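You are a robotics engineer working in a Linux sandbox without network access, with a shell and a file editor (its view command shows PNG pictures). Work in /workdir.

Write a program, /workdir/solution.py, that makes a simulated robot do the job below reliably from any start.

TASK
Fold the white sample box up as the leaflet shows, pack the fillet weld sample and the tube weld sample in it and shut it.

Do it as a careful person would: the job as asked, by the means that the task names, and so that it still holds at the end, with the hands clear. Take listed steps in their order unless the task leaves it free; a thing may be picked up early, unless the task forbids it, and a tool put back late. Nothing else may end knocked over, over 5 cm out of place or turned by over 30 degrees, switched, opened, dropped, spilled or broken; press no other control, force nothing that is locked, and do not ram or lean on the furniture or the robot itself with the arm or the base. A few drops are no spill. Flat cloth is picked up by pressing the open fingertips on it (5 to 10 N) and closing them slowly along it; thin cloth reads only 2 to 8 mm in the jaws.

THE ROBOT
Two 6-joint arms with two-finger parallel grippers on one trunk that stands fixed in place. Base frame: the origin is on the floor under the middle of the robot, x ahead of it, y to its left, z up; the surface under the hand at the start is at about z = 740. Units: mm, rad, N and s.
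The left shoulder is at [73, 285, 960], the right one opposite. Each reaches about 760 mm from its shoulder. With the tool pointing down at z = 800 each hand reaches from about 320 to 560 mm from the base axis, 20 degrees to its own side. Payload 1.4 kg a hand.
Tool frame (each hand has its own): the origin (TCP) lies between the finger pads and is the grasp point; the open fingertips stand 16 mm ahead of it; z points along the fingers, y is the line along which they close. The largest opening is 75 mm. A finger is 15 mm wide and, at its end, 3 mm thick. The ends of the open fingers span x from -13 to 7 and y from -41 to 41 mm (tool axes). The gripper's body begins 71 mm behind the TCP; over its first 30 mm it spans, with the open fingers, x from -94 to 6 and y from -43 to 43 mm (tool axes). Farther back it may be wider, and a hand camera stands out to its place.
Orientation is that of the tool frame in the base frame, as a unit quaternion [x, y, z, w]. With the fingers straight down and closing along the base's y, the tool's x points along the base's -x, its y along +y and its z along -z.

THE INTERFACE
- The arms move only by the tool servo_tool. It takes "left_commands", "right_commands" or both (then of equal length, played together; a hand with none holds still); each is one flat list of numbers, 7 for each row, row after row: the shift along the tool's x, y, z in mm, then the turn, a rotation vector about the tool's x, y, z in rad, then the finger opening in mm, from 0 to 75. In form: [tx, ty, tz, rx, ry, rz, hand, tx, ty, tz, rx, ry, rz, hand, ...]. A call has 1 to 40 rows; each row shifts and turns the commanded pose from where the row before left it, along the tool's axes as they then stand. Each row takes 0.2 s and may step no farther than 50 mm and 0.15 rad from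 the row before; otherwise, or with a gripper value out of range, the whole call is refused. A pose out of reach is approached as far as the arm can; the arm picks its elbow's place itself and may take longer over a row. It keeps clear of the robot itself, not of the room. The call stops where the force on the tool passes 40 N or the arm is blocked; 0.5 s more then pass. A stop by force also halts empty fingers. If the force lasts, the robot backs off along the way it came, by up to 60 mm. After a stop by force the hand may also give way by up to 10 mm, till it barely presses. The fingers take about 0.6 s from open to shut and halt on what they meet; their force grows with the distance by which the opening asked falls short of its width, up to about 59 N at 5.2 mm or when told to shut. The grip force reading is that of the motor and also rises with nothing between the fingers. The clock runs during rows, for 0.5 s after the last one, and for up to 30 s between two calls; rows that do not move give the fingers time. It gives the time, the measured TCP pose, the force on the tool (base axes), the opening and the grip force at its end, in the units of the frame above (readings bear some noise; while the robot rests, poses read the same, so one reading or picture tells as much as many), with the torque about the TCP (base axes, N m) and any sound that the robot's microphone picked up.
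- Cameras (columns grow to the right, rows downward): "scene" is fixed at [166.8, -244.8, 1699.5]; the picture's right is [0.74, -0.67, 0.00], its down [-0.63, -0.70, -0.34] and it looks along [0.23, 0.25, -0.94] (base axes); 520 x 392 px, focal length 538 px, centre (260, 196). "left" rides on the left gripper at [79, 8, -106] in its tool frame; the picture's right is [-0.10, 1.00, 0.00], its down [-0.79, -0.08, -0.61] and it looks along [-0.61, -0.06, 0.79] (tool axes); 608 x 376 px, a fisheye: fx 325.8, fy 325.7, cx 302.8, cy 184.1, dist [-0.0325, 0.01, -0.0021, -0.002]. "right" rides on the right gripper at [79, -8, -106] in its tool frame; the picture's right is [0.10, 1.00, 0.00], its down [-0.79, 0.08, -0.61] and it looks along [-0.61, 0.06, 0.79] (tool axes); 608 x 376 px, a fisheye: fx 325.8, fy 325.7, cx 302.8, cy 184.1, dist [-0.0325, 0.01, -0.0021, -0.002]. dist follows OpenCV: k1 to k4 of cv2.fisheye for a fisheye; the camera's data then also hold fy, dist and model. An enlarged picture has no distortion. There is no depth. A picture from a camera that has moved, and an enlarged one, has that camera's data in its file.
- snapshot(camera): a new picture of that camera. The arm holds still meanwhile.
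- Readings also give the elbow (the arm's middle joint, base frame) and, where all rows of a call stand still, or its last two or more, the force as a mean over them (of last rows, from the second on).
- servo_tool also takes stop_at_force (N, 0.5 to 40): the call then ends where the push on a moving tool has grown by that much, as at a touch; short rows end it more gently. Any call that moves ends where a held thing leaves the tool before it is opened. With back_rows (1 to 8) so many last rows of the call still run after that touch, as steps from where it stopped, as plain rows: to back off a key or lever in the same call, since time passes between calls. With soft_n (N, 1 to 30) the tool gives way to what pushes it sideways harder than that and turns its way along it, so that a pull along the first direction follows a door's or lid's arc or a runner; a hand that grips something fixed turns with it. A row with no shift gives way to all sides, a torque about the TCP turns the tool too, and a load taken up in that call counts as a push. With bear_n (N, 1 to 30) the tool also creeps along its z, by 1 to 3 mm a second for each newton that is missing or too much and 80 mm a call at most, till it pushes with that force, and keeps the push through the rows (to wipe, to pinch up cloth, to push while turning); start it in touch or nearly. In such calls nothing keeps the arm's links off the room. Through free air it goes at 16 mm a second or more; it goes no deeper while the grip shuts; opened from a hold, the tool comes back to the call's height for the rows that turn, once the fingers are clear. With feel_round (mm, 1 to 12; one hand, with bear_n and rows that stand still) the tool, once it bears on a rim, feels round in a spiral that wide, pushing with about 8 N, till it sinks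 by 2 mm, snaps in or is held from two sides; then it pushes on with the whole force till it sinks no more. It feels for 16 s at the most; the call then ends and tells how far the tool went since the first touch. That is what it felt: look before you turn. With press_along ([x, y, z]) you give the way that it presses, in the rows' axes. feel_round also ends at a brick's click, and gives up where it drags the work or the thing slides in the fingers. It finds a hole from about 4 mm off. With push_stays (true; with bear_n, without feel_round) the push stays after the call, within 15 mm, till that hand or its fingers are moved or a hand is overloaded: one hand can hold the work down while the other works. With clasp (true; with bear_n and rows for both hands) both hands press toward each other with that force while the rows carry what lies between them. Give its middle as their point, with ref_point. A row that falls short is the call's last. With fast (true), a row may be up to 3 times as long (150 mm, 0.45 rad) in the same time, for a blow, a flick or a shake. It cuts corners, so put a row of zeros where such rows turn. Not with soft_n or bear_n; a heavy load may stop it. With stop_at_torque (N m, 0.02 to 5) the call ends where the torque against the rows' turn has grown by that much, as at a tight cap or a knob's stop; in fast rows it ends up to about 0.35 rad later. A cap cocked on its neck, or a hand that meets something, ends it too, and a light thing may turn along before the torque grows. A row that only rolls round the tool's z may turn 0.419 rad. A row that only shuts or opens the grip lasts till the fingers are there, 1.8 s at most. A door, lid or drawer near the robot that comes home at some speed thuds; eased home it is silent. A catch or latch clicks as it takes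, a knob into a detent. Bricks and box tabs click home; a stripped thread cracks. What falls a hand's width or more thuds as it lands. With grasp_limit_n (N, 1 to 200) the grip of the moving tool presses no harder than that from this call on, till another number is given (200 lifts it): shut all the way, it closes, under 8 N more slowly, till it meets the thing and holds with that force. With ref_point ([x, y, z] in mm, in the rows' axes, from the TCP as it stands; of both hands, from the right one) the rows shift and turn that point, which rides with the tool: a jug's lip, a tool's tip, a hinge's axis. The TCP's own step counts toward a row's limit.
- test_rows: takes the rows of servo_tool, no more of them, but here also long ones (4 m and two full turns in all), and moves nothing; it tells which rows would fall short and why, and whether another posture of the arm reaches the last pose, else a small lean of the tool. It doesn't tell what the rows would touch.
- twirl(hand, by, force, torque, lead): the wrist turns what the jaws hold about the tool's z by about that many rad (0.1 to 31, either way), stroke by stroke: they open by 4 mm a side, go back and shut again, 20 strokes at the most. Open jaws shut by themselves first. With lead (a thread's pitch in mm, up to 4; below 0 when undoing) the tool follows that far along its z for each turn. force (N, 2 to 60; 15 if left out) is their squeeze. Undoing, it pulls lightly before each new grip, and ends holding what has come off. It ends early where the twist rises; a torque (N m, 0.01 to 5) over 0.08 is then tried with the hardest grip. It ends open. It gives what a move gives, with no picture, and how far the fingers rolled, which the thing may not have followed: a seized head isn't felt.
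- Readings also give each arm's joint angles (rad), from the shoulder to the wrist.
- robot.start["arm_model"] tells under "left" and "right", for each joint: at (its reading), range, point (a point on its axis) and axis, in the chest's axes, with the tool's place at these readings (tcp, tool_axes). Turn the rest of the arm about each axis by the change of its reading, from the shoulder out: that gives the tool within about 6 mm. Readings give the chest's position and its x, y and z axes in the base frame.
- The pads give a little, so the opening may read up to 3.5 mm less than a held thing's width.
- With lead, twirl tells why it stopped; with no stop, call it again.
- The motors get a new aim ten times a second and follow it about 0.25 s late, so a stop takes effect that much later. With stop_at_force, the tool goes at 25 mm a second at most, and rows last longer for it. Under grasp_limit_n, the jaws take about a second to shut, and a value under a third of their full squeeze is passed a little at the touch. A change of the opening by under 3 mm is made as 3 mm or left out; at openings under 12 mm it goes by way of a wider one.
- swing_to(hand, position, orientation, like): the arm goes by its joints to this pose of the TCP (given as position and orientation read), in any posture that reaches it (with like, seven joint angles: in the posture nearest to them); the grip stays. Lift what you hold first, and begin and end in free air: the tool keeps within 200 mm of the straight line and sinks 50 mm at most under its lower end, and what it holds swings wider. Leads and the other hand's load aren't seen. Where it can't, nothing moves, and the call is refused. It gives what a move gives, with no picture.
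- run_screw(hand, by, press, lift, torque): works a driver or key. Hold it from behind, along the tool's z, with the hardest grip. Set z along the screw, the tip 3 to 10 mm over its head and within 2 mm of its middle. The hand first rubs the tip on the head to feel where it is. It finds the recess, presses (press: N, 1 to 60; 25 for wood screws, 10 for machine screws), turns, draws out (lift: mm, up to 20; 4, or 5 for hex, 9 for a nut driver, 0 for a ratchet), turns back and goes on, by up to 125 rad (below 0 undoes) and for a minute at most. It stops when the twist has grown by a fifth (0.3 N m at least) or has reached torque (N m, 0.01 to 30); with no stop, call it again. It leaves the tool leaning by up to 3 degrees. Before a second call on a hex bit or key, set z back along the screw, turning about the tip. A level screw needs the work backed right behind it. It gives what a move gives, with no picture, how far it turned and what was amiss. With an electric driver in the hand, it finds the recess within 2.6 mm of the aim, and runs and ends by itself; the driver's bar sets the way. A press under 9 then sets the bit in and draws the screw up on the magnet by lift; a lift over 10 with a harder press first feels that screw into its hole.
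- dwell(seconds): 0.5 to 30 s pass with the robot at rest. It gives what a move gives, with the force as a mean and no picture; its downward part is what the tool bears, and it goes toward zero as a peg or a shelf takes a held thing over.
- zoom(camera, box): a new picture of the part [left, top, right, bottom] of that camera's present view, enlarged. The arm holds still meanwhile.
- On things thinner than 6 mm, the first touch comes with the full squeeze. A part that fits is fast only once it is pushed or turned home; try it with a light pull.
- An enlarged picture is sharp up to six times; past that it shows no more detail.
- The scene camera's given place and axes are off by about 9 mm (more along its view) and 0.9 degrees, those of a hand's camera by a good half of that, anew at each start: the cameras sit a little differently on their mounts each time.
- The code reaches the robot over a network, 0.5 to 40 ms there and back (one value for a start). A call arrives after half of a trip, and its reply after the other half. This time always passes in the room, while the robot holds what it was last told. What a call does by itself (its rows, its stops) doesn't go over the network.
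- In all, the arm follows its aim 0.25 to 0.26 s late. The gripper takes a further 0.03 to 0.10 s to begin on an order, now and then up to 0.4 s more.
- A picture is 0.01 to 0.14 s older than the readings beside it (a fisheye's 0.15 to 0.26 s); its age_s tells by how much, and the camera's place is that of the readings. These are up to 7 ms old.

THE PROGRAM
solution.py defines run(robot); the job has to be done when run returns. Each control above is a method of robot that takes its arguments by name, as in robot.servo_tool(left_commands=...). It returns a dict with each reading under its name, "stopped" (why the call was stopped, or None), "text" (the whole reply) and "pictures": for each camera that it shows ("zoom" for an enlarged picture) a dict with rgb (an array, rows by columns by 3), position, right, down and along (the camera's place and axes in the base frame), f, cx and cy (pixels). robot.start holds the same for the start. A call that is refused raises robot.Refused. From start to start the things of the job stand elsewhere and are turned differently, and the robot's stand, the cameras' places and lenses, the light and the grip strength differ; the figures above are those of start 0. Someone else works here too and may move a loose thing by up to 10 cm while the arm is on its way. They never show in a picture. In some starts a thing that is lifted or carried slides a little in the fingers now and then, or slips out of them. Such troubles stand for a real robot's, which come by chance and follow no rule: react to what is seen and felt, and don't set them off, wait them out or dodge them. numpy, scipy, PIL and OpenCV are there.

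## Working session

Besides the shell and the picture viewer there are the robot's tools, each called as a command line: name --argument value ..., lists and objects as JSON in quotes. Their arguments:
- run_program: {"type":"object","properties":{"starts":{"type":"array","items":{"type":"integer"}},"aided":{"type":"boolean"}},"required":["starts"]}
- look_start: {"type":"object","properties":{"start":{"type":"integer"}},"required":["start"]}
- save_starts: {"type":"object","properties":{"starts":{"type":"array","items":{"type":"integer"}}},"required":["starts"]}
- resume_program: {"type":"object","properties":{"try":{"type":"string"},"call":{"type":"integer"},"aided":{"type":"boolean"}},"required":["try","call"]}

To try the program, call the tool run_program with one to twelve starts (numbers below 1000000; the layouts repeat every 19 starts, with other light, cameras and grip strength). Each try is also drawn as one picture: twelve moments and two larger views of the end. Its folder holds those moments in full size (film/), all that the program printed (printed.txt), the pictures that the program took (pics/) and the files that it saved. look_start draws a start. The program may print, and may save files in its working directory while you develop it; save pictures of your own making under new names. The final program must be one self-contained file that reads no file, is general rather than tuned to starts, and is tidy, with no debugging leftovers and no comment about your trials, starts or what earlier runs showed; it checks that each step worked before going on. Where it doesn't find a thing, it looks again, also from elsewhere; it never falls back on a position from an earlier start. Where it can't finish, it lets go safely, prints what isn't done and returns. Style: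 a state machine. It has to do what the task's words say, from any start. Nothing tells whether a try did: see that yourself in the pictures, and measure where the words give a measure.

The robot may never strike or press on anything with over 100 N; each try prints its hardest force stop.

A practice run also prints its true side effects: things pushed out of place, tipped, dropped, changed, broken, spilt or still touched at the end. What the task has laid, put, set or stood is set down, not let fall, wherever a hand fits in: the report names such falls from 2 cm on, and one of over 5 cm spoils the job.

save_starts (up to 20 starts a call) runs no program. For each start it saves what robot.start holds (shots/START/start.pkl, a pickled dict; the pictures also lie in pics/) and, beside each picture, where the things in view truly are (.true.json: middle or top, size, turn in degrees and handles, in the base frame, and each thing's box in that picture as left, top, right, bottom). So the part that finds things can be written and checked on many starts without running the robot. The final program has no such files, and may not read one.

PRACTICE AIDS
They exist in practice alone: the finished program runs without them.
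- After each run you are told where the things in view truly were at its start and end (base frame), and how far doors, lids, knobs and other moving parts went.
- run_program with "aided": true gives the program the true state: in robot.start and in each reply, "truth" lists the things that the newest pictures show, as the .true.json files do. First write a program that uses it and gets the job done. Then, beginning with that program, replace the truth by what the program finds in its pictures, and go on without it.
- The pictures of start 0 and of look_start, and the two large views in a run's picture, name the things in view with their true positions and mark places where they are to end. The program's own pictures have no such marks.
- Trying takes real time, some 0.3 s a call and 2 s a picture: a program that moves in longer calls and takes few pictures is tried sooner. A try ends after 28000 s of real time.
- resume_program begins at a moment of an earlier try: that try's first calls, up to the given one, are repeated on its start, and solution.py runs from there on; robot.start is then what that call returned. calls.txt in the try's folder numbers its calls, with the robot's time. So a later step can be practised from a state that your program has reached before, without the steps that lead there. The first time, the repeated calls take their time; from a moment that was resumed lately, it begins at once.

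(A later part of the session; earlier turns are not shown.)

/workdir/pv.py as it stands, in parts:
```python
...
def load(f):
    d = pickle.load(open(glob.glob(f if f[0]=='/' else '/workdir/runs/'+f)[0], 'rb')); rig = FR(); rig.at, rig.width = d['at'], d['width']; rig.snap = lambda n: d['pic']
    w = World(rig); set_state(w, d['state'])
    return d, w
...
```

run_program --starts '[19]' --aided false

```text
start 19: the program ran to its end; ended at 1109 s after 596 calls; force stops 1, the hardest at 40 N; side effects: none; picture: runs/102_start19/film.png
truly, at the start (base frame, mm): white sample box middle [299.0, 5.0, 741.0], turned 30.0 degrees; fillet weld sample middle [330.0, -248.0, 749.0], turned 37.0 degrees; white sample box inside top [298.0, 6.0, 743.0], turned 30.0 degrees; tube weld sample middle [493.0, -227.0, 751.0], turned -8.0 degrees; large ball finial middle [346.0, 570.0, 766.0], turned -90.0 degrees; white sample box right lid wing middle [272.0, 242.0, 741.0], turned to 0.0 degrees (shut 90.0, open 0.0); white sample box left front ear middle [261.0, -141.0, 741.0], turned to -0.0 degrees (shut 90.0, open 0.0); small ball finial middle [416.0, 570.0, 760.0], turned -90.0 degrees; white sample box lid flap middle [141.0, 280.0, 741.0], turned to 0.0 degrees (shut 90.0, open 0.0); white sample box inner wall middle [386.0, -147.0, 741.0], turned to -0.0 degrees (shut 90.0, open 0.0); white sample box wall top middle [370.0, -120.0, 741.0], turned to -0.0 degrees (shut 90.0, open 0.0); white sample box lid middle [191.0, 192.0, 741.0], turned to -0.0 degrees (shut 90.0, open 0.0); white sample box front wall middle [354.0, -92.0, 741.0], turned to -0.0 degrees (shut 90.0, open 0.0); large ball finial middle [346.0, 640.0, 766.0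], turned -90.0 degrees; white sample box right back ear middle [337.0, 150.0, 741.0], turned to 0.0 degrees (shut 90.0, open 0.0); small ball finial middle [416.0, 640.0, 760.0], turned -90.0 degrees
truly, at the end (base frame, mm): white sample box wall top middle [408.0, -228.0, 800.0], turned to 81.6 degrees (shut 90.0, open 0.0); white sample box front wall middle [409.0, -231.0, 771.0], turned to 89.6 degrees (shut 90.0, open 0.0); white sample box lid flap middle [407.0, -220.0, 775.0], turned to 87.7 degrees (shut 90.0, open 0.0); white sample box inner wall middle [408.0, -224.0, 772.0], turned to 97.6 degrees (shut 90.0, open 0.0); white sample box left lid wing middle [327.0, -155.0, 777.0], turned to 90.4 degrees (shut 90.0, open 0.0); white sample box left side middle [323.0, -160.0, 771.0], turned to 91.3 degrees (shut 90.0, open 0.0); white sample box lid middle [397.0, -143.0, 800.0], turned to 92.1 degrees (shut 90.0, open 0.0); large ball finial middle [346.0, 570.0, 766.0], turned -90.0 degrees; white sample box right side middle [474.0, -140.0, 771.0], turned to 90.0 degrees (shut 90.0, open 0.0); small ball finial middle [416.0, 570.0, 760.0], turned -90.0 degrees; white sample box back wall middle [388.0, -68.0, 771.0], turned to 87.8 degrees (shut 90.0, open 0.0); large ball finial middle [346.0, 640.0, 766.0], turned -90.0 degrees; small ball finial middle [481.0, 605.0, 760.0], turned -90.0 degrees; small ball finial middle [416.0, 640.0, 760.0], turned -90.0 degrees
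truly, parts that move: white sample box right lid wing turns from 90 (shut) to 0 (open) degrees: 0 at the start, 0 to 172 on the way, 90.7 at the end; white sample box left front ear turns from 90 (shut) to 0 (open) degrees: -0 at the start, -33 to 172 on the way, 89.6 at the end; white sample box lid flap turns from 90 (shut) to 0 (open) degrees: 0 at the start, 0 to 144.8 on the way, 87.7 at the end; white sample box inner wall turns from 90 (shut) to 0 (open) degrees: -0 at the start, -0 to 114.3 on the way, 97.6 at the end; white sample box wall top turns from 90 (shut) to 0 (open) degrees: -0 at the start, -0.2 to 97 on the way, 81.6 at the end; white sample box lid turns from 90 (shut) to 0 (open) degrees: -0 at the start, -0.6 to 92.1 on the way, 92.1 at the end; white sample box front wall turns from 90 (shut) to 0 (open) degrees: -0 at the start, -0 to 90.5 on the way, 89.6 at the end; white sample box right back ear turns from 90 (shut) to 0 (open) degrees: 0 at the start, -77.1 to 172 on the way, 89.8 at the end
The box is folded, packed and shut.
```

View /workdir/runs/102_start19/film.png

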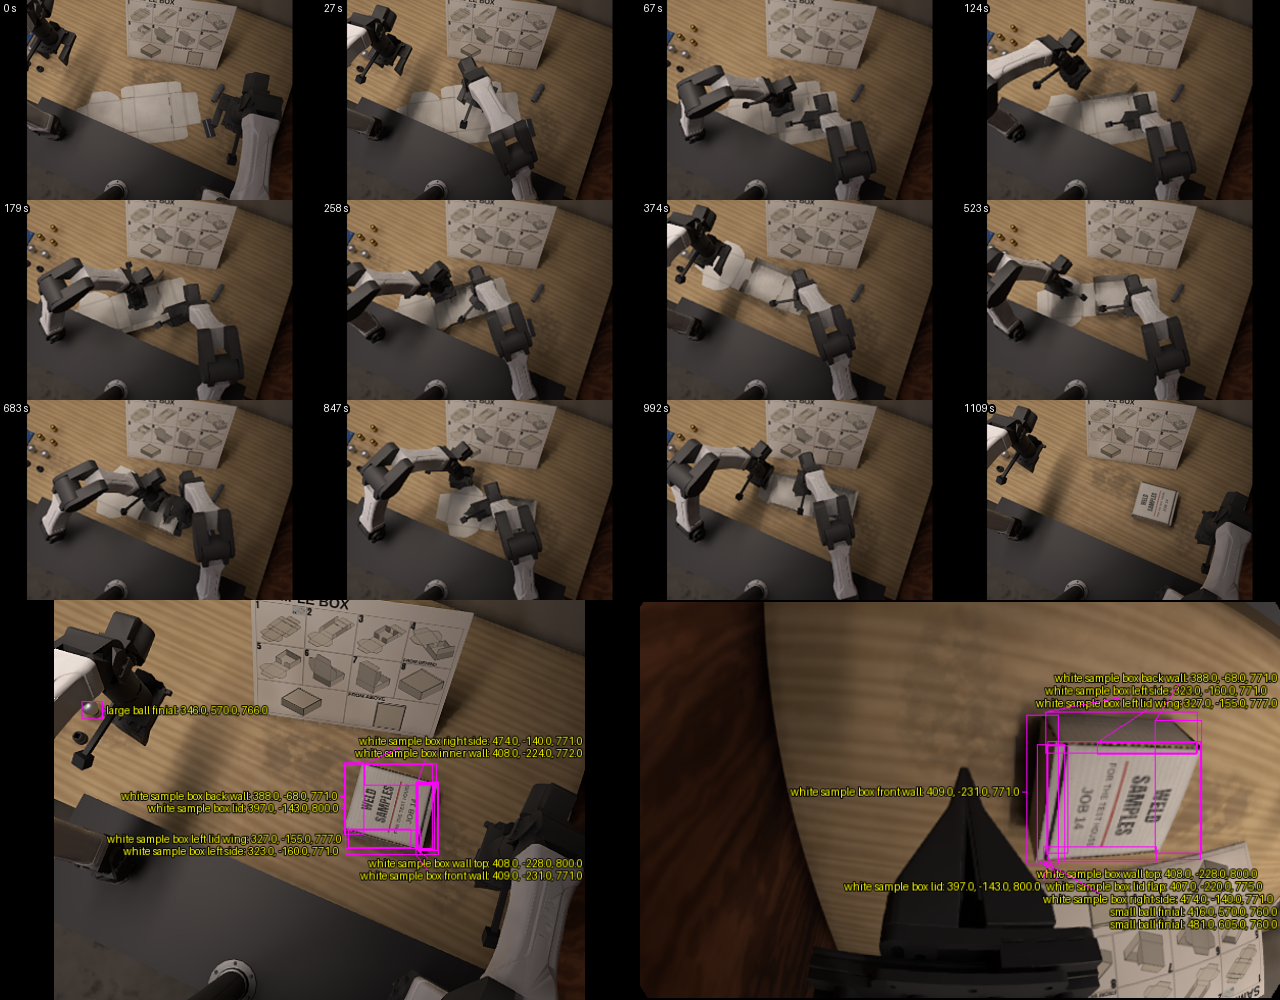

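```bash
cd /workdir && cp solution.py tmp/solution_102.py && cat src/j_steps.py && sed -n 1,140p src/e_world.py
```

```text
def play(crew, job):
    stroke = crew.prepare(job)
    crew.perform(stroke.hand, stroke.ways)


def squash(crew, job):
    """Pinches an ear on its wall, unless the finger sticks on the way round it."""
    stroke = crew.prepare(job)
    hand, (near, arc, pinch, leave) = stroke.hand, stroke.phases
    crew.perform(hand, near)
    if np.linalg.norm(crew.guide(hand, arc, within=9, most=3)[:2]) < 16:
        crew.perform(hand, pinch)
    crew.perform(hand, leave)


def take_round(crew, hand, rise, up, press, back):
    crew.guide(hand, rise)
    crew.perform(hand, up)
    crew.press(hand, press)
    crew.perform(hand, back)


def push(crew, job):
    """Takes a flap round that stands off the table."""
    stroke = crew.prepare(job)
    crew.perform(stroke.hand, stroke.phases[0])
    take_round(crew, stroke.hand, *stroke.phases[1:])
    return True


def lift(crew, job):
    """Takes a flat flap up by its edge; False if the finger did not get under it."""
    stroke = crew.prepare(job)
    hand, (near, edge, walk, rise, *others) = stroke.hand, stroke.phases
    crew.perform(hand, near)
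    crew.rig.settle(hand)
    crew.perform(hand, edge[:1])
    early = np.clip(-crew.lack(hand, edge[0])[2] - 1, 0, 5)  # How much sooner than reckoned the finger met the table.
    edge, walk, rise = ([way.higher(early) for way in ways] for ways in (edge, walk, rise))
    crew.creep(hand, edge[1])
    for way in walk:
        crew.perform(hand, [way])
    under = np.linalg.norm(crew.lack(hand, walk[-1])) < 16
    if under:
        take_round(crew, hand, rise, *others)
    else:
        crew.perform(hand, [Way(pose(p=40 * UP) @ walk[-1].T, walk[-1].opening, pace=14)])
    return under


def roll(crew, job):
    """Rolls the front wall over the ears and works it down till both tabs have clicked; False if it jams."""
    stroke = crew.prepare(job)
    hand, (over, down, rock, seat, leave), rig = stroke.hand, stroke.phases, crew.rig
    clicks = rig.clicks + 2
    crew.perform(hand, over)
    if any(crew.guide(hand, [way], most=8.0)[2] < -14 for way in down):
        crew.perform(hand, [over[-1], Way(pose(p=60 * UP) @ over[-1].T, over[-1].opening, pace=10)])
        return False
    for turn in range(12):
        crew.perform(hand, rock[:2], rest=3, grasp_limit_n=200)
        if rig.width[hand] > 12.5 and turn % 3 < 2:  # The tabs stand on the floor: the inner finger has to lift them along.
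            crew.perform(hand, rock[2:], rest=5)
            crew.perform(hand, [Way(way.T, rig.width[hand] + 4, pace=4) for way in rock[:0:-1]])
        else:
            for squeeze in (200, 28, 14, 9, 5, 3, 0):  # The pinch keeps the tabs over their slots as it lets the palm through.
                if rig.clicks < clicks:
                    crew.perform(hand, [seat[squeeze == 0]], rest=3, grasp_limit_n=squeeze or 3)
        if rig.clicks >= clicks:
            break
    crew.perform(hand, leave, grasp_limit_n=200)
    return rig.clicks >= clicks


def tuck(crew, hand, down, hold, force):
    """Lowers the lid while the hand that held the rim bends the flap in; True if the flap's edge has passed the rim."""
    crew.guide(hand, down[:1], within=4)
    crew.perform(hold.hand, [tucking(hold, -80, 90, 1.0), tucking(hold, -61, 89, force)], rest=3)
    for way, (y, z) in zip(down[1:], ((-61, 79), (-63, 70), (-69, 69))):
        crew.together({hand: way, hold.hand: tucking(hold, y, z, force, 4)})
    inside = crew.lack(hand, down[-1])[2] > -9
    if not inside:
        crew.perform(hand, down[:1])
    crew.perform(hold.hand, [tucking(hold, -95, 76), tucking(hold, -108, 94, pace=10)])
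    return inside


def shut(crew, job):
    """One hand brings the lid over and presses it home once the other has tucked the flap in; False if the flap stays out."""
    stroke = crew.prepare(job)
    hand, (up, down, home, leave), hold = stroke.hand, stroke.phases, crew.hold
    crew.perform(hand, up)
    crew.hold = None
    crew.rig.move(hold.hand, Way(hold.anchor, 0.0))
    crew.perform(hold.hand, [tucking(hold, -78, 72, pace=4), tucking(hold, -108, 94, pace=10)])
    inside = any(tuck(crew, hand, down, hold, force) for force in (3.2, 4.2, 5.2))
    crew.perform(hold.hand, [tucking(hold, -115, 120, pace=20)])
    if inside:
        crew.guide(hand, home, within=3)
    crew.perform(hand, leave if inside else up[::-1][:5])
    return inside


# The filter's state: the box, its creases, the scene camera's error and, for each arm, its errors.
BOX, ANGLES, SCENE = slice(0, 3), slice(3, 17), slice(17, 23)
ARM = {'left': 23, 'right': 51}
OFFSET, SAG, FOOT, MOUNT, PLAY = 0, 6, 10, 16, 22
ARM_SIGMA = np.array([0.02, 0.02, 0.02, 0.04, 0.03, 0.03] + [0.002, 0.002, 0.015, 0.01] + [4.0] * 3 + [0.012] * 3
                     + [3.5] * 3 + [0.006] * 3 + [0.0035, 0.003, 0.003, 0.009, 0.006, 0.006])
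SCENE_SIGMA = np.array([8.0, 8.0, 12.0, 0.012, 0.012, 0.012])
TABLE_MIDDLE = np.array([420.0, 40.0])
TIP_CORNER = np.array([6.0, 38.8, 16.0])
SHOVE = (40.0, 15.0)  # mm, degrees
SOUGHT_TOGETHER = [[(crease,)] for crease in CREASES[:6]] + [[('front',), ('top', 'inner')], [('back',), ('lid',)]] + [[(crease,)] for crease in CREASES[-3:]]
SETTLE = (24, 16, 10, 7, 5, 3, 3)
SURE = 0.76  # What fits a sample's shape less well may be something else.


def skew(v):
    return np.array([[0, -v[2], v[1]], [v[2], 0, -v[0]], [-v[1], v[0], 0]])


def joint_slip(hand, q, x, play):
    """How far the joints truly stand from their readings, and the weight's torque on the four that it bends."""
    e = x[ARM[hand]:ARM[hand] + len(ARM_SIGMA)]
    T, points, axes = arm_at(hand, q)
    p = np.moveaxis(points, -2, 0)
    masses = (((p[1] + p[2]) / 2, 1.4, 1), ((p[2] + p[3]) / 2, 1.0, 2), (p[4], 0.6, 3), (p[4] + 66 * T[..., :3, 2], 0.8, 5))
    load = np.stack([sum(-9.81e-3 * m * dot(cross(c - p[j], UP), axes[..., j, :]) for c, m, last in masses if last >= j)
                     for j in range(1, 5)], -1)
    slip = e[OFFSET:SAG] + play * e[PLAY:] + 0 * q
    slip[..., 1:5] += e[SAG:FOOT] * load
    return slip, load


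def foot_error(hand, x):
    e = x[ARM[hand] + FOOT:ARM[hand] + MOUNT]
    return pose(p=e[:3]) @ turned_about(ROOT * [1, SIDE[hand], 1], e[3:])


def arm_truth(hand, read, x, play=1.0):
    """The true tool pose for a read one, and how a point riding on the tool moves with the arm's errors."""
    q = joints_for(hand, read)[0]
    slip, load = joint_slip(hand, q, x, play)
    points, axes = arm_at(hand, q)[1:]

    def jacobian(at):
        J = np.zeros((6, len(ARM_SIGMA)))
        J[:, OFFSET:SAG] = np.vstack([cross(axes, at - points).T, axes.T])
        J[:, SAG:FOOT] = J[:, 1:5] * load
        J[:, FOOT:MOUNT] = np.eye(6)
        J[:3, FOOT + 3:MOUNT] = -skew(at - points[0])
        J[:, PLAY:] = J[:, OFFSET:SAG] * play
        return J

    return foot_error(hand, x) @ arm_at(hand, q + slip)[0], jacobian


class Belief:
    """A mean and a covariance, with how well they explained the last pictures."""

    def __init__(self, x, P):
        self.x, self.P = x.copy(), P.copy()
        self.seen, self.matched = np.zeros(len(NAMES)), np.zeros(len(NAMES))
        self.share, self.score, self.moved = 0.0, 0.0, False

    def loosen(self, index, sigma, value=None):
        """Adds doubt to one entry; with a value, starts it afresh."""
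        if value is not None:
            self.x[index] = value
            self.P[index, :] = self.P[:, index] = 0
        self.P[index, index] += sigma ** 2

    def shares(self):
        """The creases whose panels should have shown well, and how much of their edges did."""
        return [(crease, self.matched[k] / self.seen[k]) for k, crease in enumerate(CREASES, 1) if self.seen[k] > 12]

    def nudge(self, mm, degrees):
        """The box may have moved by about this much."""
        for index, sigma in enumerate((mm, mm, math.radians(degrees))):
            self.loosen(index, sigma)


class World:
    """What is known of the box and of the robot's own errors, kept up from pictures."""

    def __init__(self, rig):
        self.rig = rig
        sigma = np.concatenate([[200.0, 200.0, 1.0], np.full(14, 0.3), SCENE_SIGMA, ARM_SIGMA, ARM_SIGMA])
        self.belief = Belief(np.zeros(len(sigma)), np.diag(sigma ** 2))
        self.belief.x[:2] = TABLE_MIDDLE
        self.mount = {h: pose(aim([-0.6095, -0.0598 * SIDE[h], 0.7906], [-0.787, -0.0767 * SIDE[h], -0.6124]),
                              [79.4, 7.8 * SIDE[h], -106.3]) for h in HANDS}
        self.last_look = {h: rig.at[h].copy() for h in HANDS}
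        self.table, self.views, self.tips_seen, self.found = Table(), {}, set(), False
        self.unproven = collections.Counter()  # How many more pictures have to bear a crease's angle out.
        self.loose, self.packed = [], []  # Samples, in the base frame and in the box frame.
        self.gaping = False  # The samples were seen in a box whose outline looks shut.

    @property
    def box(self):
        return box_pose(self.belief.x)

    @property
    def angles(self):
        return dict(zip(CREASES, self.belief.x[ANGLES]))

    @property
    def unclear(self):
        return [crease for crease in CREASES if self.doubt(crease) > 2.5]

    @property
    def clutter(self):
        return np.vstack([self.table.obstacles] + [thing.points() for thing in self.loose])

    def in_box(self, thing):
        return np.abs(apply(inv(self.box), thing.T[:3, 3])[:2]).max() < 70

    def doubt(self, crease):
        return math.sqrt(self.belief.P.diagonal()[3 + CREASES.index(crease)])

    def expect(self, crease, value, sigma):
        self.belief.loosen(3 + CREASES.index(crease), sigma, value)
        self.unproven[crease] = 3 * (sigma >= 2)

    def bent(self, crease, sigma):
        self.expect(crease, None, sigma)

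    def nudged(self, mm, degrees):
        self.belief.nudge(mm, degrees)

    def slide_cost(self, places):
        """What it costs to slide the box to these places close by other things; infinite where it would meet one or leave the table."""
        home, frames = self.belief.x[BOX], panel_poses(self.angles)
        outline = np.vstack([apply(frames[NAMES[k]], [*p, 0.0]) for k, p in zip(EDGE_PANEL[::4], EDGE_PLACE[::4])])
        way = home + np.linspace(0, 1, 6)[:, None, None] * (places - home)
        turned = (outline[:, 0] + 1j * outline[:, 1]) * np.exp(1j * way[..., 2:])
        points = way[..., None, :2] + np.stack([turned.real, turned.imag], -1)
        gap = np.minimum(self.table.gap(points).min(-1), self.table.gap(points[..., outline[:, 2] < 30, :], self.loose).min(-1))
        depth = self.table.depth(way)
        free = (gap.min(0) >= np.minimum(gap[0], 14)) & (depth.min(0) >= np.minimum(depth[0], 75))
```

```bash
cd /workdir && for s in 28 29 30; do echo "== $s"; awk '/STATE.* pack/{p=1} /STATE.* fold wing/{p=0} p' runs/101_start$s/log.txt | cut -c1-330 | head -50; done
```

```text
== 28
STATE 417 t787 cpu151 pack
  look 425 r FAIL err [-6  2  2] T+3 
  look   spot  fil/fil [0 1] 1 | loose 2
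  look 435 r 0.81/108 err [-6  0  1] T+3 
  look 438 r 0.94/87 err [-1  1  1] T+3 
  look   spot  fil/fil [0 2] 1 | loose 1
  look 441 r 0.66/157 err [-3  1  1] T+3 
  look   spot  fil/fil [-2  1] 1 | loose 1
  look 444 r 0.89/221 err [-4  0  1] T+3 
  look   spot  fil/fil [-3  1] 1 | loose 1
  look 447 r 0.94/257 err [-4  1  1] T+3 
STATE 447 t834 cpu155 pack
  look 450 r FAIL err [-4  1  1] T+3 
  look   spot  tub/tub [-2 -1] -0 | loose 1
   !! call 456 servo_tool stopped in row 8 (right hand): the held thing left the tool; the commanded pose is now the measured one :: stopped in row 8 (right hand): the held thing left the tool; the commanded pose is now the measured one
  look 460 r 0.94/127 err [-4  1  1] T+3 
  look 461 r 0.95/126 err [-4  1  1] T+3 
  look   spot  fil/fil [-4  2] 1 | loose 0
  look 464 r 0.78/132 err [-4  1  1] T+3 
  look   spot  tub/tub [-2  1] 0 | loose 1
STATE 464 t857 cpu157 pack
  look 467 r FAIL err [-4  1  1] T+3 
  look   spot  tub/tub [-3  2] 0 | loose 1
  look 476 r 0.90/90 err [-4  1  1] T+3 
  look 479 r 0.96/84 err [-4  1  1] T+3 
  look   spot  tub/tub [-6  3] 1 fil/fil [-5  2] 1 | loose 0
== 29
STATE 420 t777 cpu116 pack
  look 428 r 0.59/52 err [ 8 -3  0] be-+4 
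  look   spot  fil/fil [ 8 -3] -1 | loose 2
   !! call 434 servo_tool stopped in row 3 (right hand): the held thing left the tool; the commanded pose is now the measured one :: stopped in row 3 (right hand): the held thing left the tool; the commanded pose is now the measured one
  look 439 r 0.96/124 err [ 8 -2  0] be-+4 
  look 442 r 0.93/130 err [ 9 -3  0] be-+4 
  look 445 r 0.85/202 err [ 8 -3  0] be-+4 
  look 448 r 0.91/326 err [ 9 -3  0] be-+4 
  look 451 r 0.92/228 err [ 9 -3  0] be-+4 
  look   spot  fil/tub [  6 -16] -0 fil/fil [ 8 -2] -2 | loose 1
STATE 451 t824 cpu119 pack
  look 454 r 0.45/67 err [ 9 -4  0] be-+4 
  look   spot  tub/tub [ 4 -3] -0 | loose 1
  look 464 r 0.88/138 err [ 9 -3  0] be-+4 
  look 467 r 0.93/125 err [ 9 -4  0] be-+4 
  look   spot  fil/fil [7 0] -2 | loose 0
  look 470 r 0.91/156 err [ 9 -3  0] be-+4 
  look   spot  tub/tub [8 0] -0 | loose 0
  look 473 r 0.93/191 err [ 9 -4  0] be-+4 
  look   spot  tub/tub [ 7 -3] -0 | loose 0
  look 476 r 0.97/143 err [ 9 -4  0] be-+4 
  look   spot  tub/tub [ 7 -3] -0 | loose 0
== 30
STATE 478 t950 cpu190 pack
  look 486 r 0.51/101 err [-1  4  1] be++3 T-5 I+6 
  look   spot  fil/fil [6 4] 2 | loose 2
   !! call 492 servo_tool stopped in row 3 (right hand): the held thing left the tool; the commanded pose is now the measured one :: stopped in row 3 (right hand): the held thing left the tool; the commanded pose is now the measured one
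  look 496 r 0.78/239 err [0 3 1] be++3 T-5 I+6 
  look 497 r 0.79/241 err [0 3 1] be++3 T-5 I+6 
  look   spot  fil/fil [6 1] 1 tub/tub [1 4] 2 | loose 2
STATE 497 t978 cpu193 pack
  look 500 r 0.63/112 err [ -6 -21   1] be++3 T-5 I+6 
  look   spot  fil/fil [ 4 -1] 1 | loose 2
  look 509 r 0.69/207 err [1 2 1] be++3 T-5 I+6 
  look 512 r 0.82/191 err [1 4 1] be++3 T-5 I+6 
  look   spot  fil/fil [4 3] 0 | loose 1
  look 515 r 0.94/193 err [1 3 0] be++3 T-5 I+6 
  look   spot  fil/fil [2 3] 0 fil/tub [ 16 -13] -0 | loose 1
  look 518 r 0.85/247 err [1 3 1] be++3 T-5 I+6 
  look   spot  tub/tub [3 7] 2 | loose 1
  look 521 r 0.78/165 err [1 3 0] be++3 T-5 I+6 
  look   spot  fil/fil [ 8 26] -2 | loose 1
STATE 521 t1011 cpu198 pack
  look 524 r FAIL err [1 3 0] be++3 T-5 I+6 
  look   spot  tub/tub [5 3] 1 | loose 1
  look 534 r 0.87/200 err [1 3 1] be++3 T-5 I+6 
  look 537 r 0.92/196 err [2 3 0] be++3 T-5 I+6 
  look   spot  fil/fil [4 1] 0 | loose 0
```

```bash
cd /workdir && sed -n 140,383p src/e_world.py
```

```text
        free = (gap.min(0) >= np.minimum(gap[0], 14)) & (depth.min(0) >= np.minimum(depth[0], 75))
        return np.where(free, np.maximum(34 - gap[1:].min(0), 0) ** 2 / 50 + np.maximum(120 - depth[-1], 0) ** 2 / 200, np.inf)

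    def kept_play(self, hand, read):
        step = inv(self.last_look[hand]) @ read
        return 0.8 * math.exp(-np.linalg.norm(step[:3, 3]) / 150 - np.linalg.norm(rotvec(step[:3, :3])) / 0.6)

    def tool(self, hand, read=None):
        read = self.rig.at[hand] if read is None else read
        return arm_truth(hand, read, self.belief.x, self.kept_play(hand, read))[0]

    def joints(self, hand, T, play=0.0):
        """The joint readings at which the tool truly stands at T, and the arm's stretch left."""
        true, stretch = joints_for(hand, inv(foot_error(hand, self.belief.x)) @ T)
        q = true - joint_slip(hand, true, self.belief.x, play)[0]
        return true - joint_slip(hand, q, self.belief.x, play)[0], stretch

    def reading_for(self, hand, T):
        """The pose that the readings show when the tool truly stands at T."""
        rough = arm_at(hand, self.joints(hand, T)[0])[0]
        return arm_at(hand, self.joints(hand, T, self.kept_play(hand, rough))[0])[0]

    def camera(self, view, x):
        """The true place of a view's camera, and its twist by the state."""
        J = np.zeros((6, len(x)))
        if view.read is None:
            J[:, SCENE] = np.eye(6)
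            e, T = x[SCENE], view.cam.T
            return pose(rot(e[3:]) @ T[:3, :3], T[:3, 3] + e[:3]), J
        first = ARM[view.name]
        tool, jacobian = arm_truth(view.name, view.read, x)
        C = tool @ self.true_mount(view.name, x)
        J[:, first:first + len(ARM_SIGMA)] = jacobian(C[:3, 3])
        J[:3, first + MOUNT:first + MOUNT + 3] = J[3:, first + MOUNT + 3:first + PLAY] = tool[:3, :3]
        return C, J

    def true_mount(self, hand, x):
        e, M = x[ARM[hand] + MOUNT:ARM[hand] + PLAY], self.mount[hand]
        return pose(rot(e[3:]) @ M[:3, :3], M[:3, 3] + e[:3])

    def view(self, name, picture):
        """Prepares a picture: notes the hand's pose and blanks out what the robot hides."""
        cam, b = Camera(picture), self.belief
        view = View(name, cam, None if name == 'scene' else cam.T @ inv(self.mount[name]))
        if view.read is not None:
            if name not in self.tips_seen and self.rig.width[name] > 70 and self.see_fingertips(name, cam):
                self.tips_seen.add(name)
            kept = self.kept_play(name, view.read)
            part = slice(ARM[name] + PLAY, ARM[name] + len(ARM_SIGMA))
            b.x[part] *= kept
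            b.P[part, :] *= kept
            b.P[:, part] *= kept
            b.P[part, part] += (1 - kept ** 2) * np.diag(ARM_SIGMA[PLAY:] ** 2)
            self.last_look[name] = view.read
        self.blank_out(view)
        self.views[name] = view
        return view

    def blank_out(self, view):
        x = self.belief.x
        back = inv(self.camera(view, x)[0])
        hulls = [apply(back, p) for p in trunk_hulls()]
        for h in HANDS:
            if h == view.name:
                hulls += [apply(inv(self.true_mount(h, x)), p) for p in gripper_hulls(self.rig.width[h])]
            else:
                hulls += [apply(back, p) for p in arm_hulls(h, self.tool(h), self.rig.width[h])]
        view.usable = np.pad(~hull_mask(view.cam, hulls, 4)[3:-3, 3:-3], 3).astype(np.float32)

    def edges(self, view, x):
        """The edges in a view for a state, and how they shift with it."""
        C, twist = self.camera(view, x)
        edges = Edges(view, C, x[:17])
        J = edges.by_camera() @ twist
        J[:, :17] += edges.by_box()
        return edges, J

    def fit(self, views, prior, start=None, reaches=SETTLE, without=()):
        """The belief after laying the model's edges on those in the views; panels that some creases move may be left out."""
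        x = (prior.x if start is None else start).copy()
        root = np.linalg.cholesky(prior.P + 1e-12 * np.eye(len(x)))
        counted = ~MOVED[[CREASES.index(name) for name in without]].any(0)
        for reach in reaches:
            rows = []
            for view in views:
                edges, J = self.edges(view, x)
                shift, strength = edges.nearest(reach)
                rows.append((J @ root, shift, strength * edges.weight * counted[edges.panel]))
            J, shift, weight = (np.concatenate(part) for part in zip(*rows))
            pull, step = np.linalg.solve(root, prior.x - x), np.zeros(len(x))
            for width in (0.6 * reach, 0.4 * reach, 0.25 * reach):
                w = weight / (1 + ((shift - J @ step) / max(width, 1.5)) ** 2) ** 2 / (2.0 + 0.3 * reach * reach)
                information = np.eye(len(x)) + (J.T * w) @ J
                step = np.linalg.solve(information, pull + J.T @ (w * shift))
            x += root @ step
        result = Belief(x, root @ np.linalg.solve(information, root.T))
        result.P = (result.P + result.P.T) / 2
        for view in views:
            edges = Edges(view, self.camera(view, x)[0], x[:17])
            result.seen += np.bincount(edges.panel, edges.weight, len(NAMES)) * counted
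            result.matched += np.bincount(edges.panel, edges.hits(1.5), len(NAMES)) * counted
        result.share = result.matched.sum() / max(result.seen.sum(), 1.0)
        result.score = result.matched.sum() - 0.4 * result.seen.sum() - 0.5 * np.sum(np.linalg.solve(root, x - prior.x) ** 2)
        return result

    def locate(self, view, without):
        """Fits the box where it should be; if that fails, seeks it farther off, as far as it may have gone."""
        prior = self.belief
        best = self.fit([view], prior, without=without)
        spread = math.sqrt(prior.P[0, 0])
        if (best.share < 0.7 and best.seen.sum() > 25) or spread > 15:
            moved = Belief(prior.x, prior.P)
            moved.nudge(*SHOVE)
            faces = [apply(T, np.pad(outline, ((0, 0), (0, 1)))) for outline, T in zip(OUTLINES, panel_poses(self.angles).values())]
            turns = prior.x[2] + np.radians(np.arange(-180, 180, 5) if prior.P[2, 2] > 0.3 else np.arange(-32, 33, 4))
            card = np.clip((view.pale - 0.2) / 0.08, -1, 1) * ((view.light > -0.9) | view.wood)
            for _, *place in best_places(view, self.camera(view, prior.x)[0], card, faces, prior.x[:2], 110 + 2 * spread, turns, 5.0, 25)[:4]:
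                for belief, penalty in ((prior, 0), (moved, 10)):
                    other = self.fit([view], belief, np.concatenate([place, prior.x[3:]]), without=without)
                    other.score, other.moved = other.score - penalty, belief is moved
                    best = max(best, other, key=lambda b: b.score)
        return best

    def scan(self, view, x, axes, without):
        """The angles, one for each axis of creases, at which the box best fits a view; None if none stand out."""
        C, state = self.camera(view, x)[0], x[:17].copy()
        tied = [[3 + CREASES.index(name) for name in axis] for axis in axes]
        counted = ~MOVED[[CREASES.index(name) for name in without]].any(0)
        spans = [(-60, 130) if 'ear' in axis[0] else (0, 95 if axis[0] in ('top', 'back', 'lid') else 110) for axis in axes]
        grid = np.array(list(itertools.product(*(np.arange(*span, 2.2 * len(axes)) for span in spans))))
        grid = grid[grid.sum(1) < 150] if self.gaping and axes[0] == ('back',) else grid
        doubts = np.maximum([self.doubt(axis[0]) for axis in axes], 6)
        scores = -np.minimum((((grid - [x[k[0]] for k in tied]) / doubts) ** 2).sum(1) / 2, 5)
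        for n, angles in enumerate(grid):
            for k, angle in zip(tied, angles):
                state[k] = angle
            edges = Edges(view, C, state)
            scores[n] += (edges.hits(1 + 1.5 * len(axes)) - 0.35 * edges.weight) @ counted[edges.panel]
        best = grid[scores.argmax()]
        return best if scores.max() > scores[np.abs(grid - best).max(1) > 14].max() + 3.5 else None

    def look(self, name):
        """Takes a picture and learns from it of the box and its creases; True if it showed the box."""
        view = self.view(name, self.rig.snap(name))
        unknown = [crease for crease in CREASES if self.doubt(crease) > 8]
        seen = self.locate(view, unknown)
        if seen.share < 0.35 and seen.seen.sum() > 25:
            return False
        misfits = {crease for crease, share in seen.shares() if share < 0.3 and self.unproven[crease] > 0}
        prior = Belief(self.belief.x, self.belief.P)
        for group in SOUGHT_TOGETHER:
            axes = [axis for axis in group if axis[0] in unknown or misfits & set(sum(group, ()))]
            rest = [crease for crease in unknown if crease not in sum(axes, ())]
            if axes and not any(moved_by(crease, axes[0][0]) for crease in rest):
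                angles = self.scan(view, seen.x, axes, rest)
                for axis, angle in zip(axes, () if angles is None else angles):
                    for k in (3 + CREASES.index(crease) for crease in axis):
                        prior.loosen(k, 4.0, angle)
                        seen.x[k], unknown = angle, rest
        if seen.moved:
            prior.nudge(*SHOVE)
        seen = self.fit([view], prior, seen.x, SETTLE[2:], unknown)
        fits = seen.share > 0.45 and seen.matched.sum() > (20 if prior.P[0, 0] < 15 ** 2 else 60)
        if fits:
            self.belief, self.found = seen, True
            self.unproven.subtract(crease for crease, share in seen.shares() if share > 0.6)
        return fits

    def clarity(self, hand, T, creases):
        """How well a hand's camera would show the box and these creases from a true pose."""
        view, x = copy.copy(self.views[hand]), self.belief.x
        view.read = self.reading_for(hand, T)
        self.blank_out(view)
        edges = Edges(view, self.camera(view, x)[0], x[:17])
        shifts = np.abs(edges.by_box()[:, [3 + CREASES.index(crease) for crease in creases]])
        return np.log(1 + edges.weight @ shifts).sum() / max(len(creases), 1) + math.log(1 + min(edges.weight.sum(), 150))

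    def spot(self, name, survey=False):
        """The samples in a camera's last picture; the list of loose ones is brought up to date. A survey also maps the table."""
        view = self.views[name]
        C = self.camera(view, self.belief.x)[0]
        card = Edges(view, C, self.belief.x[:17]).card
        steel = steel_evidence(view, card)
        found = spot_samples(view, C, card, steel)
        loose = [new for new in found if all(old.moved(self.box).distance(new) > 40 for old in self.packed)]
        for old in self.loose:
            uv = view.cam.pixels(apply(inv(C), old.points()))
            gone = sample(view.usable * view.wood, uv).min() > 0.99
            same = [new for new in found if old.distance(new) < 40]
            if not gone and all(survey and new.score < old.score - 0.05 for new in same):
                loose = [new for new in loose if new not in same] + [old]
            for new in same:
                new.score = max(new.score, old.score)
        loose.sort(key=lambda thing: -thing.score)
        self.loose = [thing for k, thing in enumerate(loose) if thing.score > SURE or k < len(KINDS) - len(self.packed)]
        if survey:
            self.table.carve(view, C, card, [thing for thing in loose if thing.score > SURE])
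        return found

    def see_fingertips(self, hand, cam):
        """Finds how the hand's camera sits from where the open fingertips show; True if both did."""
        b = self.belief
        corners = np.array([TIP_CORNER * [1, s, 1] + [0, s * (self.rig.width[hand] - 75) / 2, 0] for s in (1, -1)])

        def shown(x):
            return cam.pixels(apply(inv(self.true_mount(hand, x)), corners))

        found = [fingertip(cam.rgb, uv) for uv in shown(b.x)]
        if any(tip is None for tip in found):
            return False
        J = np.zeros((4, len(b.x)))
        for k in range(ARM[hand] + MOUNT, ARM[hand] + PLAY):
            step = 1e-3 * np.eye(len(b.x))[k]
            J[:, k] = (shown(b.x + step) - shown(b.x)).ravel() / 1e-3
        miss = (np.array(found) - shown(b.x)).ravel()
        S = J @ b.P @ J.T + 0.6 ** 2 * np.eye(4)
        if miss @ np.linalg.solve(S, miss) > 25:
            return False
        gain = b.P @ J.T @ np.linalg.inv(S)
        b.x += gain @ miss
        b.P -= gain @ S @ gain.T
        return True


def fingertip(rgb, near, reach=30):
    """The point of the dark finger that rises into the window round near, or None."""
    left, top = int(near[0]) - reach, int(near[1]) - reach
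    zoom = 4
    grey = cv2.resize(rgb[top:top + 2 * reach + 20, left:left + 2 * reach, 0].astype(np.float32), None,
                      fx=zoom, fy=zoom, interpolation=cv2.INTER_CUBIC)
    dark, light = np.percentile(grey[-20 * zoom:], 15), np.median(grey[:reach * zoom])
    if light < 1.6 * dark + 15:
        return None
    count, labels, stats, _ = cv2.connectedComponentsWithStats((grey < (dark + light) / 2).astype(np.uint8))
    rising = [k for k in range(1, count) if stats[k, 1] + stats[k, 3] == len(grey) and stats[k, 1] > 2 * zoom]
    if not rising:
        return None
    k = max(rising, key=lambda k: stats[k, 4])
    row = stats[k, 1]
    widths = [np.sum(labels[min(row + d * zoom, len(grey) - 1)] == k) / zoom for d in (2, 12)]
    if not (3 < widths[0] < 12 and 9 < widths[1] < 24):
        return None
    column = np.flatnonzero(labels[row + zoom] == k).mean()
    return np.array([left + (column + 0.5) / zoom - 0.5, top + row / zoom - 0.5])
```

```bash
cd /workdir && cat > t60.py <<'E'
import pickle,sys,glob,re
run=sys.argv[1]; lo,hi=int(sys.argv[2]),int(sys.argv[3])
for f in sorted(glob.glob(f'runs/{run}/d*.pkl')):
    n=int(re.search(r'/d(\d+)_',f)[1])
    if lo<=n<=hi:
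        d=pickle.load(open(f,'rb'))
        print(n,d['cam'],{k:round(v,1) for k,v in d['width'].items()},d['at'][d['cam']][:3,3].round() if d['cam']!='scene' else '',[(k[:6],t['centre'],t['yaw'],t.get('tilt')) for k,t in d['truth'].items() if 'weld' in k or k=='white sample box'])
E
python3 t60.py 101_start29 425 476; echo; python3 t60.py 101_start28 447 480; echo;  python3 t60.py 101_start30 484 540; sed -n 428,442p runs/101_start29/calls.txt | cut -c1-260
```

```text
428 right {'left': 0.0, 'right': 49.6} [388. -76. 844.] [('white ', [370.0, 119.0, 742.0], -4.0, 0), ('fillet', [399.0, -90.0, 749.0], 151.0, 0), ('tube w', [439.0, -203.0, 751.0], -163.0, 1)]
439 right {'left': 0.0, 'right': 3.4} [334. 124. 868.] [('white ', [370.0, 119.0, 742.0], -4.0, 0), ('fillet', [338.0, 122.0, 847.0], -93.0, 0), ('tube w', [439.0, -203.0, 751.0], -163.0, 1)]
442 right {'left': 0.0, 'right': 18.9} [335. 125. 870.] [('white ', [370.0, 119.0, 741.0], -4.0, 0), ('fillet', [336.0, 126.0, 752.0], -93.0, 0), ('tube w', [439.0, -203.0, 751.0], -163.0, 1)]
445 right {'left': 0.0, 'right': 18.9} [301. 116. 871.] [('white ', [370.0, 119.0, 741.0], -4.0, 0), ('fillet', [336.0, 126.0, 752.0], -93.0, 0), ('tube w', [439.0, -203.0, 751.0], -163.0, 1)]
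448 right {'left': 0.0, 'right': 18.9} [302. 118. 872.] [('white ', [370.0, 119.0, 741.0], -4.0, 0), ('fillet', [336.0, 126.0, 752.0], -93.0, 0), ('tube w', [439.0, -203.0, 751.0], -163.0, 1)]
451 right {'left': 0.0, 'right': 18.9} [338.  97. 873.] [('white ', [370.0, 119.0, 741.0], -4.0, 0), ('fillet', [336.0, 126.0, 752.0], -93.0, 0), ('tube w', [439.0, -203.0, 751.0], -163.0, 1)]
454 right {'left': 0.0, 'right': 49.9} [ 428. -215.  852.] [('white ', [370.0, 119.0, 741.0], -4.0, 0), ('fillet', [336.0, 126.0, 752.0], -93.0, 0), ('tube w', [439.0, -203.0, 751.0], -163.0, 1)]
464 right {'left': 0.0, 'right': 20.5} [399. 107. 861.] [('white ', [370.0, 119.0, 741.0], -4.0, 0), ('fillet', [336.0, 126.0, 752.0], -93.0, 0), ('tube w', [401.0, 108.0, 845.0], -94.0, 1)]
467 right {'left': 0.0, 'right': 35.0} [402. 107. 864.] [('white ', [370.0, 119.0, 741.0], -4.0, 0), ('fillet', [336.0, 126.0, 752.0], -93.0, 0), ('tube w', [403.0, 117.0, 754.0], -94.0, 1)]
470 right {'left': 0.0, 'right': 35.0} [369. 108. 865.] [('white ', [370.0, 119.0, 741.0], -4.0, 0), ('fillet', [336.0, 126.0, 752.0], -93.0, 0), ('tube w', [403.0, 117.0, 754.0], -94.0, 1)]
473 right {'left': 0.0, 'right': 35.0} [368. 108. 866.] [('white ', [370.0, 119.0, 741.0], -4.0, 0), ('fillet', [336.0, 126.0, 752.0], -93.0, 0), ('tube w', [403.0, 117.0, 754.0], -94.0, 1)]
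476 right {'left': 0.0, 'right': 35.0} [404.  87. 867.] [('white ', [370.0, 119.0, 741.0], -4.0, 0), ('fillet', [336.0, 126.0, 752.0], -93.0, 0), ('tube w', [403.0, 117.0, 754.0], -94.0, 1)]

447 right {'left': 0.0, 'right': 54.8} [309.  55. 862.] [('white ', [369.0, 32.0, 741.0], 1.0, 0), ('fillet', [334.0, 39.0, 752.0], -88.0, 0), ('tube w', [314.0, -231.0, 751.0], -67.0, 1)]
450 right {'left': 0.0, 'right': 49.6} [ 315. -233.  842.] [('white ', [369.0, 32.0, 741.0], 1.0, 0), ('fillet', [334.0, 39.0, 752.0], -88.0, 0), ('tube w', [314.0, -231.0, 751.0], -67.0, 1)]
460 right {'left': 0.0, 'right': 0.0} [388.  36. 851.] [('white ', [369.0, 32.0, 741.0], 1.0, 0), ('fillet', [334.0, 39.0, 752.0], -88.0, 0), ('tube w', [319.0, -231.0, 751.0], -71.0, 1)]
461 right {'left': 0.0, 'right': 0.0} [388.  36. 851.] [('white ', [369.0, 32.0, 741.0], 1.0, 0), ('fillet', [334.0, 39.0, 752.0], -88.0, 0), ('tube w', [319.0, -231.0, 751.0], -71.0, 1)]
464 right {'left': 0.0, 'right': 0.0} [ 309. -233.  859.] [('white ', [369.0, 32.0, 741.0], 1.0, 0), ('fillet', [334.0, 39.0, 752.0], -88.0, 0), ('tube w', [319.0, -231.0, 751.0], -71.0, 1)]
467 right {'left': 0.0, 'right': 49.6} [ 314. -232.  838.] [('white ', [369.0, 32.0, 741.0], 1.0, 0), ('fillet', [334.0, 39.0, 752.0], -88.0, 0), ('tube w', [319.0, -231.0, 751.0], -71.0, 1)]
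476 right {'left': 0.0, 'right': 20.6} [389.  36. 857.] [('white ', [369.0, 32.0, 741.0], 1.0, 0), ('fillet', [334.0, 39.0, 752.0], -88.0, 0), ('tube w', [391.0, 39.0, 850.0], -89.0, 10)]
479 right {'left': 0.0, 'right': 35.6} [393.  34. 858.] [('white ', [369.0, 32.0, 741.0], 1.0, 0), ('fillet', [334.0, 39.0, 752.0], -88.0, 0), ('tube w', [398.0, 37.0, 754.0], -88.0, 1)]

486 right {'left': 0.0, 'right': 49.5} [ 398. -256.  827.] [('white ', [358.0, 68.0, 742.0], -15.0, 0), ('fillet', [391.0, -262.0, 749.0], -161.0, 0), ('tube w', [490.0, -171.0, 751.0], -103.0, 1)]
496 right {'left': 0.0, 'right': 0.0} [344.  36. 857.] [('white ', [358.0, 68.0, 742.0], -15.0, 0), ('fillet', [387.0, -257.0, 749.0], -160.0, 0), ('tube w', [490.0, -171.0, 751.0], -103.0, 1)]
497 right {'left': 0.0, 'right': 0.0} [344.  36. 857.] [('white ', [358.0, 68.0, 742.0], -15.0, 0), ('fillet', [387.0, -257.0, 749.0], -160.0, 0), ('tube w', [490.0, -171.0, 751.0], -103.0, 1)]
500 right {'left': 0.0, 'right': 49.9} [ 382. -258.  839.] [('white ', [358.0, 68.0, 742.0], -15.0, 0), ('fillet', [387.0, -257.0, 749.0], -160.0, 0), ('tube w', [490.0, -171.0, 751.0], -103.0, 1)]
509 right {'left': 0.0, 'right': 39.0} [343.  10. 858.] [('white ', [358.0, 68.0, 742.0], -15.0, 0), ('fillet', [344.0, 15.0, 847.0], 166.0, 0), ('tube w', [490.0, -171.0, 751.0], -103.0, 1)]
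512 right {'left': 0.0, 'right': 54.2} [353.  31. 860.] [('white ', [358.0, 64.0, 741.0], -15.0, 0), ('fillet', [350.0, 31.0, 752.0], 165.0, 0), ('tube w', [490.0, -171.0, 751.0], -103.0, 1)]
515 right {'left': 0.0, 'right': 54.2} [371.  -1. 862.] [('white ', [358.0, 64.0, 741.0], -15.0, 0), ('fillet', [350.0, 31.0, 752.0], 165.0, 0), ('tube w', [490.0, -171.0, 751.0], -103.0, 1)]
518 right {'left': 0.0, 'right': 54.2} [320.  14. 861.] [('white ', [358.0, 64.0, 741.0], -15.0, 0), ('fillet', [350.0, 31.0, 752.0], 165.0, 0), ('tube w', [490.0, -171.0, 751.0], -103.0, 1)]
521 right {'left': 0.0, 'right': 54.2} [353.  -8. 861.] [('white ', [358.0, 64.0, 741.0], -15.0, 0), ('fillet', [350.0, 31.0, 752.0], 165.0, 0), ('tube w', [490.0, -171.0, 751.0], -103.0, 1)]
524 right {'left': 0.0, 'right': 49.9} [ 488. -173.  843.] [('white ', [358.0, 64.0, 741.0], -15.0, 0), ('fillet', [350.0, 31.0, 752.0], 165.0, 0), ('tube w', [490.0, -171.0, 751.0], -103.0, 1)]
534 right {'left': 0.0, 'right': 20.7} [369.  88. 856.] [('white ', [358.0, 64.0, 741.0], -15.0, 0), ('fillet', [350.0, 31.0, 752.0], 165.0, 0), ('tube w', [367.0, 94.0, 849.0], 165.0, 10)]
537 right {'left': 0.0, 'right': 35.5} [368.  89. 858.] [('white ', [357.0, 64.0, 741.0], -15.0, 0), ('fillet', [350.0, 31.0, 752.0], 165.0, 0), ('tube w', [366.0, 99.0, 754.0], 165.0, 1)]
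428 792.9 s snapshot
429 794.9 s servo_tool
430 795.8 s servo_tool
431 796.7 s servo_tool
432 797.6 s servo_tool
433 799.2 s servo_tool
434 800.5 s servo_tool
435 803.2 s servo_tool
436 805.4 s servo_tool
437 805.4 s test_rows
438 810.0 s servo_tool
439 810.0 s snapshot
440 813.2 s servo_tool
441 816.1 s servo_tool
442 816.1 s snapshot
```

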